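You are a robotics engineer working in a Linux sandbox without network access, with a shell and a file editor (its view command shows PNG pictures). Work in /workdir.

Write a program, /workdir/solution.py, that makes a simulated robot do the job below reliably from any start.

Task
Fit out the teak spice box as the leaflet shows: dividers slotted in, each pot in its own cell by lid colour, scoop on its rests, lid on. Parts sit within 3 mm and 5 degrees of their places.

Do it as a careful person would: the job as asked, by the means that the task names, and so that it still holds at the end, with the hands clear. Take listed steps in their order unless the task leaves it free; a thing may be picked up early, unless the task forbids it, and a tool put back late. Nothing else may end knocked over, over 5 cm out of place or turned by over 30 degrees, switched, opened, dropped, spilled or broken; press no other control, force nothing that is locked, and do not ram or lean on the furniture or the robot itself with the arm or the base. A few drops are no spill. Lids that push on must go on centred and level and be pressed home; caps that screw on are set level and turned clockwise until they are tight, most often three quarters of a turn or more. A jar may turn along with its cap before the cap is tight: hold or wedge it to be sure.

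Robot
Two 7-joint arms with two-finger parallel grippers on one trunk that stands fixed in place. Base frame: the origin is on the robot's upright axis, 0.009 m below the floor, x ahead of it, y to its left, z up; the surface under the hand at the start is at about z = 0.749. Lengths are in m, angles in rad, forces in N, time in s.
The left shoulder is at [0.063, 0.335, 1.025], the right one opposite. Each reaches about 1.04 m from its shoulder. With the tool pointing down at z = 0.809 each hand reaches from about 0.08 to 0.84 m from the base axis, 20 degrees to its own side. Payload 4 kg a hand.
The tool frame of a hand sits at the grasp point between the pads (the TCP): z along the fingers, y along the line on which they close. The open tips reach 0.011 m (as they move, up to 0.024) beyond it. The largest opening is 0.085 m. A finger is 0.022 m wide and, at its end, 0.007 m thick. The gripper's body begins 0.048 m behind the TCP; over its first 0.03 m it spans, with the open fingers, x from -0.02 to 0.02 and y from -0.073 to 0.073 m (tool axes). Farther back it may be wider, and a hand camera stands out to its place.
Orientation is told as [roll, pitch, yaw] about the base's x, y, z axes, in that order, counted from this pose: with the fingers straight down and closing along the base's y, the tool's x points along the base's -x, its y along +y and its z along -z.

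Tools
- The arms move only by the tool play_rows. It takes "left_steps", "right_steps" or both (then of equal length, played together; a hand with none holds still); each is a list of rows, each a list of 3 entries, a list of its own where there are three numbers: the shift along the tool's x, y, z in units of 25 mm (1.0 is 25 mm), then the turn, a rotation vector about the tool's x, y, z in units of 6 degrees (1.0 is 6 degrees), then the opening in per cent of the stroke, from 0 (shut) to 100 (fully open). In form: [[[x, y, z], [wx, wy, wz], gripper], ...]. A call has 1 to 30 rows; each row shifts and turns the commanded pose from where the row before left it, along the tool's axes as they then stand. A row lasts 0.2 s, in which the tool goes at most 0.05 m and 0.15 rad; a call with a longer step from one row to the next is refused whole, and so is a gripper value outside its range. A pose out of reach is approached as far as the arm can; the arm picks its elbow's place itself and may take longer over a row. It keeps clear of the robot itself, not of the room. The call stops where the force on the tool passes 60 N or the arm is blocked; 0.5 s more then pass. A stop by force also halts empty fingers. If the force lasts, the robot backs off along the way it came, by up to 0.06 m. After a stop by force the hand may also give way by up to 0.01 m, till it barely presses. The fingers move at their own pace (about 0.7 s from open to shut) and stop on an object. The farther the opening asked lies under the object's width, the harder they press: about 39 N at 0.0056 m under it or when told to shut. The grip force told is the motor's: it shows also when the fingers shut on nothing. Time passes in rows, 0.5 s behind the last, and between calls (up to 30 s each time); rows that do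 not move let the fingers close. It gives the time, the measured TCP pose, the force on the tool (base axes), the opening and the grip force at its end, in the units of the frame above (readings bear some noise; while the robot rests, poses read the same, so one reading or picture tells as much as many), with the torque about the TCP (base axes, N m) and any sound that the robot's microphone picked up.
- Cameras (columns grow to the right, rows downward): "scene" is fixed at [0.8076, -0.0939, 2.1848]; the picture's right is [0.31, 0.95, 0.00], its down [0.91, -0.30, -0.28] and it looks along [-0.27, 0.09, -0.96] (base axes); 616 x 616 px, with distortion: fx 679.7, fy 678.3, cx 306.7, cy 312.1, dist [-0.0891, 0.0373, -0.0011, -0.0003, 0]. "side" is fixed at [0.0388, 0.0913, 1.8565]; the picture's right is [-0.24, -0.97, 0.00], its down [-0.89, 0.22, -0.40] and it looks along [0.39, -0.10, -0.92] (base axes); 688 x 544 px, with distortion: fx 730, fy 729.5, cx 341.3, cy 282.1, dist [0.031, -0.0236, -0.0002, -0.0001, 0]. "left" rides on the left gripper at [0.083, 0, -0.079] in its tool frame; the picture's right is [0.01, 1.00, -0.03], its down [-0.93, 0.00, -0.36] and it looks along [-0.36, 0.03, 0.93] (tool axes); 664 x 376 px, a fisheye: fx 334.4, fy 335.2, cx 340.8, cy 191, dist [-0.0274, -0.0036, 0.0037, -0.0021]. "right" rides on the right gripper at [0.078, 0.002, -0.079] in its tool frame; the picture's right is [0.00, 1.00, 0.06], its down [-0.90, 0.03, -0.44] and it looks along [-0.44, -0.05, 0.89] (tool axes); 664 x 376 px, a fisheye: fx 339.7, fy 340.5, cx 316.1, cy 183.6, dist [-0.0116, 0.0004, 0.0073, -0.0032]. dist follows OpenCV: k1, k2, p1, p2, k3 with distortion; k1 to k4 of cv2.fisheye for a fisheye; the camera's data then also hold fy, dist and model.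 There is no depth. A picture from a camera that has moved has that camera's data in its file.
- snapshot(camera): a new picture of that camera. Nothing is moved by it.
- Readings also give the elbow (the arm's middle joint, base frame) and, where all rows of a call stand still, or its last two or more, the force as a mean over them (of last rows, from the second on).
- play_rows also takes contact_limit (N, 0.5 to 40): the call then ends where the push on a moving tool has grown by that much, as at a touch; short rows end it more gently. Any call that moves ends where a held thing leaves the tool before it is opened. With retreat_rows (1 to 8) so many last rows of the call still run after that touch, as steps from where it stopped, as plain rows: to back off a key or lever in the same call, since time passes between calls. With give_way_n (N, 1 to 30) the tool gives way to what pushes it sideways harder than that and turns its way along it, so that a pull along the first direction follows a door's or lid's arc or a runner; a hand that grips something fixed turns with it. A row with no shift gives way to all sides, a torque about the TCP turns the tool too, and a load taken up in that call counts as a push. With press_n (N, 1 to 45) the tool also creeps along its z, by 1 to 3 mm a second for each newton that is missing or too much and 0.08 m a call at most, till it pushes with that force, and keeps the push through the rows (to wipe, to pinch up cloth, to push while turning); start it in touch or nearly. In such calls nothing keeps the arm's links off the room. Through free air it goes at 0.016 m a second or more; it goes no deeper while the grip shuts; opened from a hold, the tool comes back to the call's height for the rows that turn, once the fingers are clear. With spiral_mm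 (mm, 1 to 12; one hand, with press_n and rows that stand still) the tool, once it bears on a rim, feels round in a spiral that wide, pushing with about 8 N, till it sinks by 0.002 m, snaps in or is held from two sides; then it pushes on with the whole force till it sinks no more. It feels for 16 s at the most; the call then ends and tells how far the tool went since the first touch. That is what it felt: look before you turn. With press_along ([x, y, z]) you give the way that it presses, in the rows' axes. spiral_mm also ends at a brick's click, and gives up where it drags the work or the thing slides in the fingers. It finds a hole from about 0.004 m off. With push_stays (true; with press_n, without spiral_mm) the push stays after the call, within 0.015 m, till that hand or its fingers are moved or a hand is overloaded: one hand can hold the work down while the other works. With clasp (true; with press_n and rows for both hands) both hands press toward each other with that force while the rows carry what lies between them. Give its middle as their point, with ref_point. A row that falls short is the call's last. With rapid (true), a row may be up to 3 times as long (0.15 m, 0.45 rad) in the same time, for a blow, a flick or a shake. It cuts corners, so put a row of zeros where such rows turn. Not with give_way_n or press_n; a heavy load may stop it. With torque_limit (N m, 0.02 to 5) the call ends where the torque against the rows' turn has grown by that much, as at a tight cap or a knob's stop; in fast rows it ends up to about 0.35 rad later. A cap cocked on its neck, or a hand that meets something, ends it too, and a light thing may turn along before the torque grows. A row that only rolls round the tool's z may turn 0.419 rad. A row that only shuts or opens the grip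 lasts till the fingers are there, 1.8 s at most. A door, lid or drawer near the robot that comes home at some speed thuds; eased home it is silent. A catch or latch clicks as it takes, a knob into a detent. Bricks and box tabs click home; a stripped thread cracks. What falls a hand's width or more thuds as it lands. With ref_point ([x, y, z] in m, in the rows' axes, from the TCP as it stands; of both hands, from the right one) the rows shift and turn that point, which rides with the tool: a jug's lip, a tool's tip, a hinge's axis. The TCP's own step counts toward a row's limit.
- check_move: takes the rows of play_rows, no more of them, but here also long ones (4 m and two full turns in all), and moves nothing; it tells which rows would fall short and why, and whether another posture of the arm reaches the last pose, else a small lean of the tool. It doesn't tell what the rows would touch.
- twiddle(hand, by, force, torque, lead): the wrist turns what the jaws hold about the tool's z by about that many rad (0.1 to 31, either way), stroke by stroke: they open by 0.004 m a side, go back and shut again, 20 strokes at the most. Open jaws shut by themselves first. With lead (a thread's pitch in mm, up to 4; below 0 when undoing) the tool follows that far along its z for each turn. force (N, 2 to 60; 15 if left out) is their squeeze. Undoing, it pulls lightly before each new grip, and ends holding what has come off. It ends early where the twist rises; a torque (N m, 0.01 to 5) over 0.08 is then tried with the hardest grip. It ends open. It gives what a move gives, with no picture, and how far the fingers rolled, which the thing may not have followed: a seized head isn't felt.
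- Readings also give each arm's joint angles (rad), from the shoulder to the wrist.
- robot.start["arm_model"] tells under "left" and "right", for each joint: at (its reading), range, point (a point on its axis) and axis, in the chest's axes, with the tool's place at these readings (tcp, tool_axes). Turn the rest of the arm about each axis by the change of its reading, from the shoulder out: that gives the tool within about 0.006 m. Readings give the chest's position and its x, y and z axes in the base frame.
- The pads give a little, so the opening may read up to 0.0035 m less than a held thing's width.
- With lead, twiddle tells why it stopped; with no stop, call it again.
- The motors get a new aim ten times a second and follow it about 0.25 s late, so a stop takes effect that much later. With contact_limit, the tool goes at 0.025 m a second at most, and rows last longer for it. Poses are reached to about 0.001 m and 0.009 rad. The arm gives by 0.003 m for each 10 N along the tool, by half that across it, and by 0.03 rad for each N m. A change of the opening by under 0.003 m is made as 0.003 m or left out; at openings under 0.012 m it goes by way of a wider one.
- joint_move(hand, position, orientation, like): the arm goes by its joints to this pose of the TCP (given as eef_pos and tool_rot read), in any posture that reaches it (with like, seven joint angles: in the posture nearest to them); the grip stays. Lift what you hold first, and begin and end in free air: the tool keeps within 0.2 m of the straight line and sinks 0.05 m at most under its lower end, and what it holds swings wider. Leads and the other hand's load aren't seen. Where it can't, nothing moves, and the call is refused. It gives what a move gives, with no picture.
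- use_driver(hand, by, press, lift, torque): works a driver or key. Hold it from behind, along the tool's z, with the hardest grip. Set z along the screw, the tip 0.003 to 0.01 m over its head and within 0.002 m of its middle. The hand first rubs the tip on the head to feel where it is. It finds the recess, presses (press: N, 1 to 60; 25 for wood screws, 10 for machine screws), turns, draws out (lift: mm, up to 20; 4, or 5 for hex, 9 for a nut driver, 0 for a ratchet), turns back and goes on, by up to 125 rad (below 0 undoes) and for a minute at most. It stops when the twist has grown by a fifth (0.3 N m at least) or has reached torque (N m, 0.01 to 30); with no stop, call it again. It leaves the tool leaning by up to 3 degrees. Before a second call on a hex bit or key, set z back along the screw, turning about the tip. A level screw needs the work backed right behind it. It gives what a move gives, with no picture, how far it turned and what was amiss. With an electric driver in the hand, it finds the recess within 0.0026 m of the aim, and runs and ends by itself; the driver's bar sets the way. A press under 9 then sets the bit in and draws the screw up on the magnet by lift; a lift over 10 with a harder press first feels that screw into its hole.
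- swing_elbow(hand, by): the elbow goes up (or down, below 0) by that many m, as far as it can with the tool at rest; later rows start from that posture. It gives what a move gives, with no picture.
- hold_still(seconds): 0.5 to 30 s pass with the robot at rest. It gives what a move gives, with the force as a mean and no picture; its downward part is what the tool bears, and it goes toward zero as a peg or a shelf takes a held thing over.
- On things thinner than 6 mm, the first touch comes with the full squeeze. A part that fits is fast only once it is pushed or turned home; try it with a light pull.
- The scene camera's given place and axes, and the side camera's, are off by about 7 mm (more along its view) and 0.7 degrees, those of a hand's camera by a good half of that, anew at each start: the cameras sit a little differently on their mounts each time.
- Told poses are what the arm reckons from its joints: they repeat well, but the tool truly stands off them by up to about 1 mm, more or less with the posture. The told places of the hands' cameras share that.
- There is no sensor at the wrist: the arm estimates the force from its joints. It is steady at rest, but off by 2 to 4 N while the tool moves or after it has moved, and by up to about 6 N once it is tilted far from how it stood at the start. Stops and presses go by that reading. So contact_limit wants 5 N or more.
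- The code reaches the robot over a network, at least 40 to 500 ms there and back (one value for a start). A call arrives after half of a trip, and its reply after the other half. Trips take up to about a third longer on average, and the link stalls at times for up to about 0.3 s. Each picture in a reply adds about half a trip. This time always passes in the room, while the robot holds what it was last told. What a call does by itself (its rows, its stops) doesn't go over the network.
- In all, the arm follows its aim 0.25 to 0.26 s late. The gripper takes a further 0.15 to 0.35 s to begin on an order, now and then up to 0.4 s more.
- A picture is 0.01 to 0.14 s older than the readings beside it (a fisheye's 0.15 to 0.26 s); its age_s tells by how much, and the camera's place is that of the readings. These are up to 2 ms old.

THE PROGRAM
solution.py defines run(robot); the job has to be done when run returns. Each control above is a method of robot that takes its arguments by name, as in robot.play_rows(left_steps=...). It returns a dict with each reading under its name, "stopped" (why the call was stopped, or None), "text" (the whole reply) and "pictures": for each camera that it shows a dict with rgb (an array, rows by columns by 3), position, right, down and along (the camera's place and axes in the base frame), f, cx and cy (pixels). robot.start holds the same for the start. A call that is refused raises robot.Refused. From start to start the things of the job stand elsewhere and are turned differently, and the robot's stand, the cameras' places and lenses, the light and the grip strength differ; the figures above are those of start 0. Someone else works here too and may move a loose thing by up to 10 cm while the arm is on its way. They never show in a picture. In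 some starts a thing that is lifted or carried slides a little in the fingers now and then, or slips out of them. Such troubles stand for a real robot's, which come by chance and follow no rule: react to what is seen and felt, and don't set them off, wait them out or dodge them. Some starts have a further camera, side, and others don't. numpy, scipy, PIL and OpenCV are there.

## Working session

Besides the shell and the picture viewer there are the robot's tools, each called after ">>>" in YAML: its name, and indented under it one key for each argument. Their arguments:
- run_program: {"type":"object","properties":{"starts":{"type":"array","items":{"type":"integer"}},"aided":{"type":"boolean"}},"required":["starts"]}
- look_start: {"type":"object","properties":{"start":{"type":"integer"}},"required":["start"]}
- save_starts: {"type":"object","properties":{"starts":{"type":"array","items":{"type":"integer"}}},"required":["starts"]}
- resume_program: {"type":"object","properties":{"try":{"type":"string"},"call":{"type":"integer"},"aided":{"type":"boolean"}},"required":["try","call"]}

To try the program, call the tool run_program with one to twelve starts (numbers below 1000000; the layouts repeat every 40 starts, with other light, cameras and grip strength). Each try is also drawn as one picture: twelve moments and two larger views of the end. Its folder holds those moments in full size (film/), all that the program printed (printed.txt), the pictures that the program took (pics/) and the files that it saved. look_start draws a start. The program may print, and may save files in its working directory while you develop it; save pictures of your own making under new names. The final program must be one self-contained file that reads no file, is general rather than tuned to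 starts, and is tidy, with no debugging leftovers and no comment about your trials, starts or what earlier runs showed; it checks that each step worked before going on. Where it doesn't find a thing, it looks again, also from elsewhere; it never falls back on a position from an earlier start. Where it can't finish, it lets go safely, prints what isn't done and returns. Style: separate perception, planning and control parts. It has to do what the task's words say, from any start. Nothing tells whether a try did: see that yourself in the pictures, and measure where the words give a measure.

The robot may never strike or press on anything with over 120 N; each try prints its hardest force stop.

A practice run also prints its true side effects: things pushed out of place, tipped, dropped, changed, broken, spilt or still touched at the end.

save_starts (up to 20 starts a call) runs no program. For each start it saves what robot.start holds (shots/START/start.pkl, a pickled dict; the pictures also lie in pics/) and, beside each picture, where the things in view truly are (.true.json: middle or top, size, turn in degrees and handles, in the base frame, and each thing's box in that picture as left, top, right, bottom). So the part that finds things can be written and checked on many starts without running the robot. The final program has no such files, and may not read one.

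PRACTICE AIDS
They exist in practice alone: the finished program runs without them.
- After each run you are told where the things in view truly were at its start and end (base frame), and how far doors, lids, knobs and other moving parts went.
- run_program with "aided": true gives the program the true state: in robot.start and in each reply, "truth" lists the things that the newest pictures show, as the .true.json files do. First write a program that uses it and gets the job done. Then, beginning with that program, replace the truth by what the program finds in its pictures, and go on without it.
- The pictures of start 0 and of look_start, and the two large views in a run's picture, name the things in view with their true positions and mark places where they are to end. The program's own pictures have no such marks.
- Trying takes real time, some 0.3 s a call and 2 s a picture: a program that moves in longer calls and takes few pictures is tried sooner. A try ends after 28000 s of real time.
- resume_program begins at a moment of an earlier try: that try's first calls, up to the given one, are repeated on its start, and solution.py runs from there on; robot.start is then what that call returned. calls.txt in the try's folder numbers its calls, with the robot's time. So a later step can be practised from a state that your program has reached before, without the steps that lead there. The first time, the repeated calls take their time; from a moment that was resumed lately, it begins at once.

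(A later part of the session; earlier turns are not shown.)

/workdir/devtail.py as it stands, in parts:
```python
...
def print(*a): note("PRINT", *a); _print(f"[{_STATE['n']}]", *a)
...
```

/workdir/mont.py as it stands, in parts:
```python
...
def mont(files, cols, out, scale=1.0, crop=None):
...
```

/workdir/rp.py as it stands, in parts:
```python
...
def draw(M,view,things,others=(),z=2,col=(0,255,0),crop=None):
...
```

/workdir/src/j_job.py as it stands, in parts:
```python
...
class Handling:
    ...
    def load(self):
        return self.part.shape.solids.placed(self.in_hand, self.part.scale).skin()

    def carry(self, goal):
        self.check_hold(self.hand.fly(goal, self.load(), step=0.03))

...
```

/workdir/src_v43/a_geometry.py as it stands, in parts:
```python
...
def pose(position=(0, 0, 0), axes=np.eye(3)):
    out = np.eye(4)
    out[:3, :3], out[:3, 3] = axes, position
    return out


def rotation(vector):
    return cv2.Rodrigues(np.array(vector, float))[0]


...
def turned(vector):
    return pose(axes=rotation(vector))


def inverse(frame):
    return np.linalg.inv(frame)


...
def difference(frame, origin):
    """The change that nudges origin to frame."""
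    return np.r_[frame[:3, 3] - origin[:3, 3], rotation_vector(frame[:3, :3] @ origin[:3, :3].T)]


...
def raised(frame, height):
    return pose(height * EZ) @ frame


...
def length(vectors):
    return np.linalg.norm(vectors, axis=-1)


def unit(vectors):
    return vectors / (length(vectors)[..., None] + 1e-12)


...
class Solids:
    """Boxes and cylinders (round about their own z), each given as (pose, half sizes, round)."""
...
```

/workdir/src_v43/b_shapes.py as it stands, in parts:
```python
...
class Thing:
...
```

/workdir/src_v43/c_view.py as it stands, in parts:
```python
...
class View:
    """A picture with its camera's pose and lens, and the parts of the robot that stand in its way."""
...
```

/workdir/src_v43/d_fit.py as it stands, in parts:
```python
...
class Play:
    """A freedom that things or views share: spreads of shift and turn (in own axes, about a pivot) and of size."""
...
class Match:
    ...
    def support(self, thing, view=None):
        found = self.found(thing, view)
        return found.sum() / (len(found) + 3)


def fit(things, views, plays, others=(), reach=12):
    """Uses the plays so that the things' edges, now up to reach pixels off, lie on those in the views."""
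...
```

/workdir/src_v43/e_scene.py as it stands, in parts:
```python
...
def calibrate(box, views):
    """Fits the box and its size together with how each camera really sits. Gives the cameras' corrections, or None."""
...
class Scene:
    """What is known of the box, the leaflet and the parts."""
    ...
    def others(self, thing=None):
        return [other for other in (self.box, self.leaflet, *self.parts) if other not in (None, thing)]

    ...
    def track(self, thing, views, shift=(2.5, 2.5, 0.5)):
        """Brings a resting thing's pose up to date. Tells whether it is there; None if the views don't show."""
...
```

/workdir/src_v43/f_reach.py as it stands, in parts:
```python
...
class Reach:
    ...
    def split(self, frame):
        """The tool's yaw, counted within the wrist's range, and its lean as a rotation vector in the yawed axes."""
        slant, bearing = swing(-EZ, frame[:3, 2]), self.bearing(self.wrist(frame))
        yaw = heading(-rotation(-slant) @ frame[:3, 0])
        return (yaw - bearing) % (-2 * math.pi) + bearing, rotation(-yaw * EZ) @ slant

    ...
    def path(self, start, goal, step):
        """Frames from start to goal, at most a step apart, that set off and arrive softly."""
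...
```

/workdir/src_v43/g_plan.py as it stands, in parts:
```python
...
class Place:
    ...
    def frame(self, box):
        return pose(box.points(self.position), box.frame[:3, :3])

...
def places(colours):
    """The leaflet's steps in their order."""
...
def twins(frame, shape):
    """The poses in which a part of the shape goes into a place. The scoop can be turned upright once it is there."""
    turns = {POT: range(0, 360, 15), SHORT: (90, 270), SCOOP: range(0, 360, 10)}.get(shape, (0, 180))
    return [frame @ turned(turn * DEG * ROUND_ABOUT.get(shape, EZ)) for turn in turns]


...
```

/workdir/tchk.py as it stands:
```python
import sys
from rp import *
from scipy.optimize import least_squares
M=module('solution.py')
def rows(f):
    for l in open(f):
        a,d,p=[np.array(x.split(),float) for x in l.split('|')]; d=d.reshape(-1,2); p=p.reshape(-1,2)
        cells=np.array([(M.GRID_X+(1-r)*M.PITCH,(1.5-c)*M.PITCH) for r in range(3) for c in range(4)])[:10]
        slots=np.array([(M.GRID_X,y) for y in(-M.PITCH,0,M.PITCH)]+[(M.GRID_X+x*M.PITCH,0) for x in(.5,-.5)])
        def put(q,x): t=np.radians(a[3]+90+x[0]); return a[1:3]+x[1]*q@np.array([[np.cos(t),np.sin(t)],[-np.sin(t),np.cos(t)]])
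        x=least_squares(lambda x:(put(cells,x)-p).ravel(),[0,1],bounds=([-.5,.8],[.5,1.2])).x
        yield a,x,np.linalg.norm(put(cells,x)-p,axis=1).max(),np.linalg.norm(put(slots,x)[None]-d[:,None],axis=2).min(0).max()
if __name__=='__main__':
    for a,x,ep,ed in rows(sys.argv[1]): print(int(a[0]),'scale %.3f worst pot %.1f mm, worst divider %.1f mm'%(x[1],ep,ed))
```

```bash
cd /workdir && cat > t046.txt <<'E'
423 585 -23 -93 769|596 -77 599 -24 601 30 625 -25 572 -22|657 54 656 1 652 -54 648 -107 603 57 601 3 598 -50 595 -105 548 60 546 5
424 641 98 -88 753|658 42 655 98 653 153 684 99 628 96|708 183 711 128 713 71 715 16 653 181 655 125 657 70 660 13 597 180 599 124
425 697 42 -86 760|713 43 718 -20 709 105 745 45 682 40|770 141 773 80 779 17 783 -46 707 135 711 75 716 12 720 -50 645 133 649 70
426 718 -63 -77 755|732 -59 744 -112 719 -7 706 -66 758 -53|766 31 778 -21 790 -74 803 -125 713 19 725 -33 738 -85 750 -138 662 7 673 -46
427 600 10 -91 768|615 -51 616 10 617 70 585 10 646 9|679 99 677 39 677 -21 675 -82 617 99 616 40 614 -21 615 -81 556 101 556 41
428 468 -36 -96 769|477 -98 490 22 484 -38 453 -34 513 -42|553 46 547 -15 540 -74 534 -135 494 53 487 -8 479 -68 473 -127 433 59 428 -1
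429 717 -34 -82 752|731 -32 739 -86 723 23 758 -27 704 -36|775 57 781 4 789 -51 797 -106 719 50 727 -5 734 -58 743 -114 666 41 673 -14
430 512 37 -88 764|527 38 529 -19 525 94 499 37 555 39|580 125 583 67 585 10 587 -44 524 122 526 65 527 9 531 -48 466 120 470 63
431 576 10 -93 750|587 -45 590 9 593 63 563 10 618 8|648 87 645 34 643 -21 641 -75 595 90 592 36 589 -18 587 -72 540 92 538 39
437 464 20 -93 757|483 82 480 19 477 -43 450 21 511 18|547 110 545 46 541 -15 538 -78 485 112 482 50 479 -12 476 -74 422 117 420 53
438 530 -1 -76 755|544 3 557 -51 530 57 517 -4 571 10|577 97 590 42 605 -11 620 -65 524 83 537 30 551 -24 564 -79 470 70 483 15
439 582 -120 -93 767|597 -121 594 -182 602 -60 567 -120 628 -123|665 -34 660 -94 657 -154 652 -218 603 -30 600 -91 596 -151 592 -213 542 -26 539 -88
E
python tchk.py t046.txt; python lchk.py 046 423; python echk.py 046; python - <<'E'
import glob,json,os,numpy as np
sys_rows=[l.split('|')[0].split() for l in open('t046.txt')]
for s,x,y,t,z in sys_rows:
    a=np.radians(float(t)+90); h=np.array([float(x),float(y)])/1e3+0.92*np.array([[np.cos(a),-np.sin(a)],[np.sin(a),np.cos(a)]])@[-0.097,-0.055]
    h=np.r_[h,float(z)/1e3+0.005]; n=[]
    for f in glob.glob(f'runs/046_start{s}/pics/*.json'):
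        c=json.load(open(f)); d=h-c['position']; L=np.linalg.norm(d)
        if abs(L-0.17)<0.02 and d@c['along']/L>0.993: n.append(int(os.path.basename(f).split('_')[0]))
    print(s,'close looks at the scoop head:',len([k for k in n if k>400]),end='; ')
E
```

```text
423 scale 0.871 worst pot 1.5 mm, worst divider 1.3 mm
424 scale 0.901 worst pot 2.2 mm, worst divider 1.7 mm
425 scale 1.008 worst pot 1.7 mm, worst divider 1.0 mm
426 scale 0.866 worst pot 1.1 mm, worst divider 0.7 mm
427 scale 0.975 worst pot 1.7 mm, worst divider 0.8 mm
428 scale 0.973 worst pot 1.6 mm, worst divider 1.2 mm
429 scale 0.883 worst pot 1.6 mm, worst divider 1.1 mm
430 scale 0.913 worst pot 1.6 mm, worst divider 0.6 mm
431 scale 0.871 worst pot 1.0 mm, worst divider 0.8 mm
437 scale 1.007 worst pot 1.5 mm, worst divider 0.8 mm
438 scale 0.896 worst pot 1.8 mm, worst divider 1.0 mm
439 scale 0.983 worst pot 2.5 mm, worst divider 1.1 mm
423 cal views 12 box off truth [-0.6  0.1] lid [-1.8, -0.5, 0.3, -0.2, -0.1, 0.1] 0.61
424 cal views 11 box off truth [-1.  -0.5] lid [1.2, -0.2, 0.9, 0.0, -0.1, 0.3] 0.62
425 cal views 10 box off truth [-0.3  0.1] lid [0.4, -1.1, 0.8, -0.3, 0.1, -0.1] 0.69
426 cal views 10 box off truth [-0.8  0.4] lid [0.8, -0.6, 0.9, -0.3, 0.2, -0.1] 0.67
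427 cal views 12 box off truth [-1.   0.1] lid [0.4, -0.4, 0.7, -0.1, 0.0, -0.1] 0.69
428 cal views 11 box off truth [-0.7  0.1] lid [-0.8, -0.1, 0.6, -0.2, -0.1, 0.2] 0.66
429 cal views 10 box off truth [-0.6 -0.3] lid [1.7, 1.0, 1.0, -0.1, 0.1, 0.1] 0.70
430 cal views 12 box off truth [-0.5  0.3] lid [0.6, 0.7, 0.4, -0.0, 0.0, 0.6] 0.67
431 cal views 11 box off truth [-0.4 -0.2] lid [-0.1, -0.1, 0.9, -0.0, 0.0, -0.1] 0.60
437 cal views 11 box off truth [ 0.2 -0.1] lid [0.7, 0.3, 0.7, -0.0, 0.0, 0.6] 0.58
438 cal views 11 box off truth [-0.2  0.5] lid [2.0, 0.1, 1.2, -0.1, 0.1, -0.1] 0.63
439 cal views 12 box off truth [-1.3 -0.4] lid [0.0, 0.6, 1.7, 0.0, -0.1, -0.1] 0.67
423 views 3 [True, True] scoop [0.1, 0.0, 1.4, 0.4, -2.4, -0.0] lid [-0.9, -0.8, 0.7, -0.2, -0.1, -0.0] 0.66
424 views 3 [True, True] scoop [-0.0, 0.2, 1.4, 0.1, -1.1, 0.0] lid [1.1, -1.7, 1.3, 0.1, -0.6, 0.3] 0.67
425 views 3 [True, True] scoop [-0.0, 0.1, 1.2, 0.2, -2.1, -0.0] lid [0.6, 0.2, 0.3, 0.3, 0.0, 0.3] 0.69
426 views 3 [True, True] scoop [-0.0, 0.8, 1.0, 0.4, 0.3, -0.1] lid [0.8, -0.6, 0.9, -0.1, 0.0, -0.1] 0.67
427 views 3 [True, True] scoop [0.0, -0.3, 1.5, 0.1, -2.5, 0.0] lid [0.2, -0.7, 0.4, -0.0, 0.2, -0.1] 0.71
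428 views 3 [True, True] scoop [-0.1, 0.3, 1.3, 0.2, -1.4, 0.0] lid [-0.8, 0.3, 1.4, 0.0, -0.5, 0.1] 0.68
429 views 3 [False, False] scoop [0.0, 0.0, 0.0, 0.0, 0.0, 0.0] lid [1.8, 0.8, 1.6, -0.3, 0.3, 0.1] 0.64
430 views 3 [True, True] scoop [0.0, 0.0, 1.5, 0.5, 0.7, -0.1] lid [0.3, 0.5, 0.2, 0.1, 0.3, 0.5] 0.70
431 views 3 [True, True] scoop [0.0, -0.4, 1.4, 0.2, -0.6, -0.0] lid [0.4, -0.4, 1.2, 0.2, 0.2, -0.2] 0.62
437 views 3 [True, True] scoop [-0.1, -0.1, 1.6, 0.4, 0.6, -0.0] lid [0.1, -0.4, -0.6, 0.2, 0.6, 0.2] 0.65
438 views 3 [True, True] scoop [-0.0, 0.3, 1.5, 0.6, 0.5, -0.1] lid [-0.4, -0.5, -0.2, 0.2, 0.6, -0.3] 0.69
439 views 3 [True, True] scoop [-0.0, 0.1, 1.5, 0.2, -1.6, 0.1] lid [0.3, 0.3, 1.0, 0.1, -0.1, -0.1] 0.69
423 close looks at the scoop head: 48; 424 close looks at the scoop head: 6; 425 close looks at the scoop head: 4; 426 close looks at the scoop head: 11; 427 close looks at the scoop head: 5; 428 close looks at the scoop head: 5; 429 close looks at the scoop head: 24; 430 close looks at the scoop head: 6; 431 close looks at the scoop head: 6; 437 close looks at the scoop head: 4; 438 close looks at the scoop head: 6; 439 close looks at the scoop head: 4; 
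```

View /workdir/v/a.png

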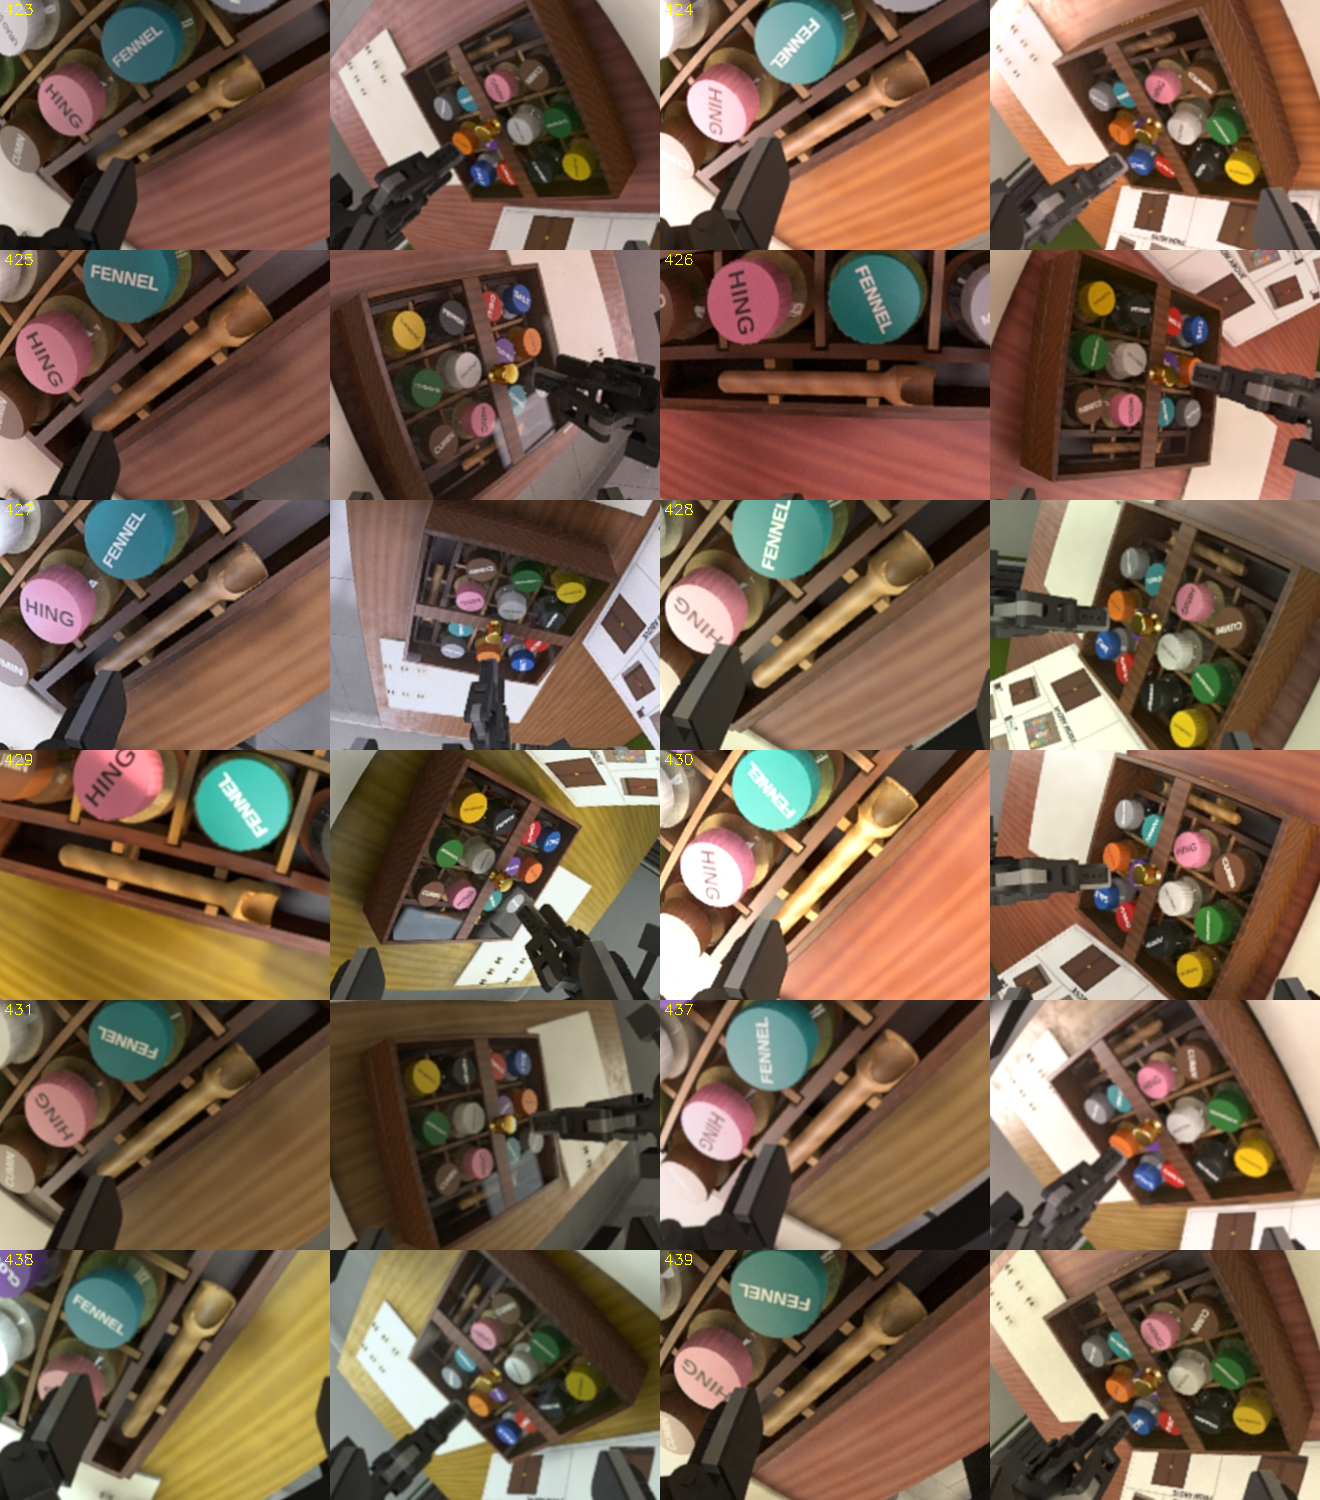

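```bash
cd /workdir && cat > schk.py <<'E'
"""python schk.py 046 423 429: the scoop after each turn, with cameras calibrated on the open box beforehand"""
import json
from tchk import *
from multiprocessing import Pool
R=sys.argv[1]
def one(row):
    a,x=row[:2]; s=int(a[0]); sc=x[1]; num=lambda f:int(os.path.basename(f).split('_')[0])
    fs=[f for f in sorted(glob.glob(f'runs/{R}_start{s}/pics/*.png'),key=num) if f.endswith(('left.png','right.png'))]
    view=lambda f,c=None: M.View({**json.load(open(f[:-4]+'.json')),'rgb':cv2.imread(f)[...,::-1]},f.split('_')[-1][:-4],M.Solids(),c[f.split('_')[-1][:-4]] if c else M.pose())
    box=M.Thing(M.BOX,M.pose((a[1]/1e3,a[2]/1e3,a[4]/1e3-M.RIM*sc/2e3),M.rotation(np.radians(a[3]+90+x[0])*M.EZ)),sc)
    C=[v for v in map(view,fs[:18]) if M.unit(M.carry(M.inverse(v.frame),box.middle))[2]>0.95 and M.length(v.eye-box.middle)<0.5]
    corr=M.calibrate(box,C); sc=box.scale; P=M.places(['x']*12); home=P[-2].frame(box); head=M.carry(home,np.array(M.SCOOP_HEAD)*sc/1e3)
    S=M.Scene(box); S.parts=[M.Thing(p.shape,M.twins(p.frame(box),p.shape)[0],sc) for p in P[:-2]]; S.places=P
    groups=[]; last=-99
    for f in fs[-75:]:
        v=view(f,corr); l=M.carry(M.inverse(v.frame),head)
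        if M.length(l)<0.23 and M.unit(l)[2]>0.995:
            if num(f)-last>5: groups.append([])
            groups[-1].append(v); last=num(f)
    out=[]
    for H in [g for g in groups if len(g)>=3]:
        best=None
        for r0 in (0,-60,60,-120,120,180):
            t=M.Thing(M.SCOOP,home@M.turned(r0*M.DEG*M.EY),sc); ok=[S.track(t,H,(1.5,1.5,1.0)) for _ in range(2)]
            sup=M.fit([t],H,[M.Play([t],.01,.01)],S.others(),3).support(t)
            if all(ok) and (not best or sup>best[0]): best=(sup,t)
        e=np.round(M.difference(M.inverse(home)@best[1].frame,M.pose())/np.r_[[1e-3]*3,[M.DEG]*3],1).tolist() if best else [None]*6
        out.append(e[4])
    return f'{s} rolls {out} last {e} support {best[0]:.2f} picture {last} of {num(fs[-1])}',[draw(M,v,[M.Thing(M.SCOOP,M.raised(home,.0012),sc)],S.others(),2,crop=(460,400)) for v in H[:3]]
with Pool(4) as p: out=p.map(one,[r for r in rows(f't{R}.txt') if str(int(r[0][0])) in sys.argv[2:]])
print('\n'.join(o[0] for o in out)); mont([i for o in out for i in o[1]],3,'v/a.png')
E
timeout 560 python schk.py 046 423 429
```

```text
423 rolls [11.4, -3.2, -7.8, -4.9, -7.6, 7.9, -3.1, -10.4, 11.6, 4.9, 11.7, -3.8, -4.5, -8.7, 9.8, -2.9] last [0.1, 0.5, 1.4, 0.2, -2.9, 0.0] support 0.73 picture 753 of 780
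429 rolls [-9.7, -5.6, -8.2, -2.4, -8.0, 4.4, 12.3, 2.0] last [0.2, 0.8, 1.5, -0.1, 2.0, 0.0] support 0.77 picture 678 of 703
```

View /workdir/v/a.png

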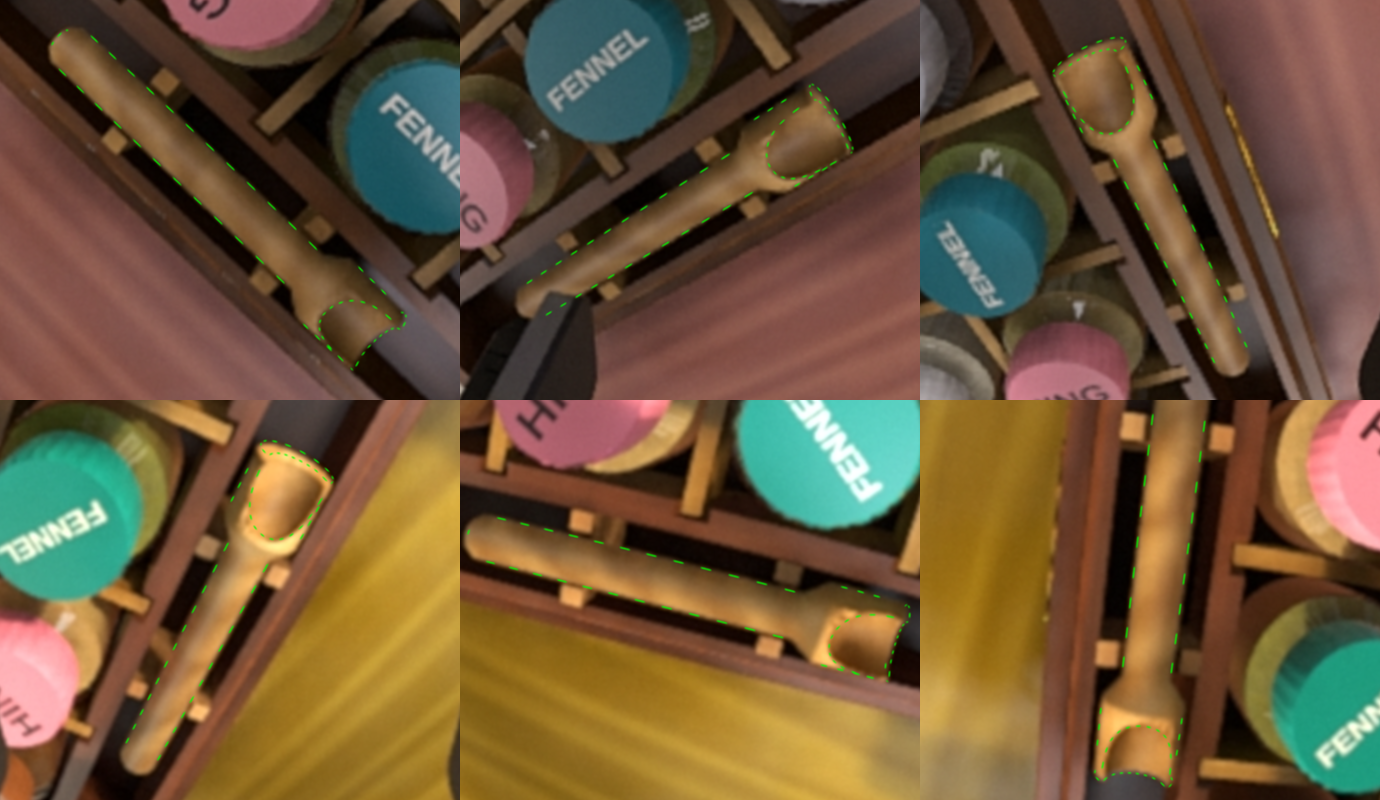

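```bash
cd /workdir && cmp solution.py runs/045_start400/solution.py && cmp solution.py runs/046_start439/solution.py && echo identical; wc -l solution.py; cat runs/04[56]_*/printed.txt | sed 's/^.*: //' | sort | uniq -c; grep -c "not between the fingers" runs/04[56]_*/printed.txt | awk -F: '{n+=$2; t+=($2>0)} END {print n" lost holds in "t" tries"}'; grep -l "met something" runs/04[56]_*/printed.txt | wc -l; grep -l "fitted out" runs/04[56]_*/printed.txt | wc -l
```

```text
identical
2371 solution.py
     16 it is not between the fingers
      2 the fingers met something on their way down
     24 the spice box is fitted out
16 lost holds in 12 tries
2
24
```

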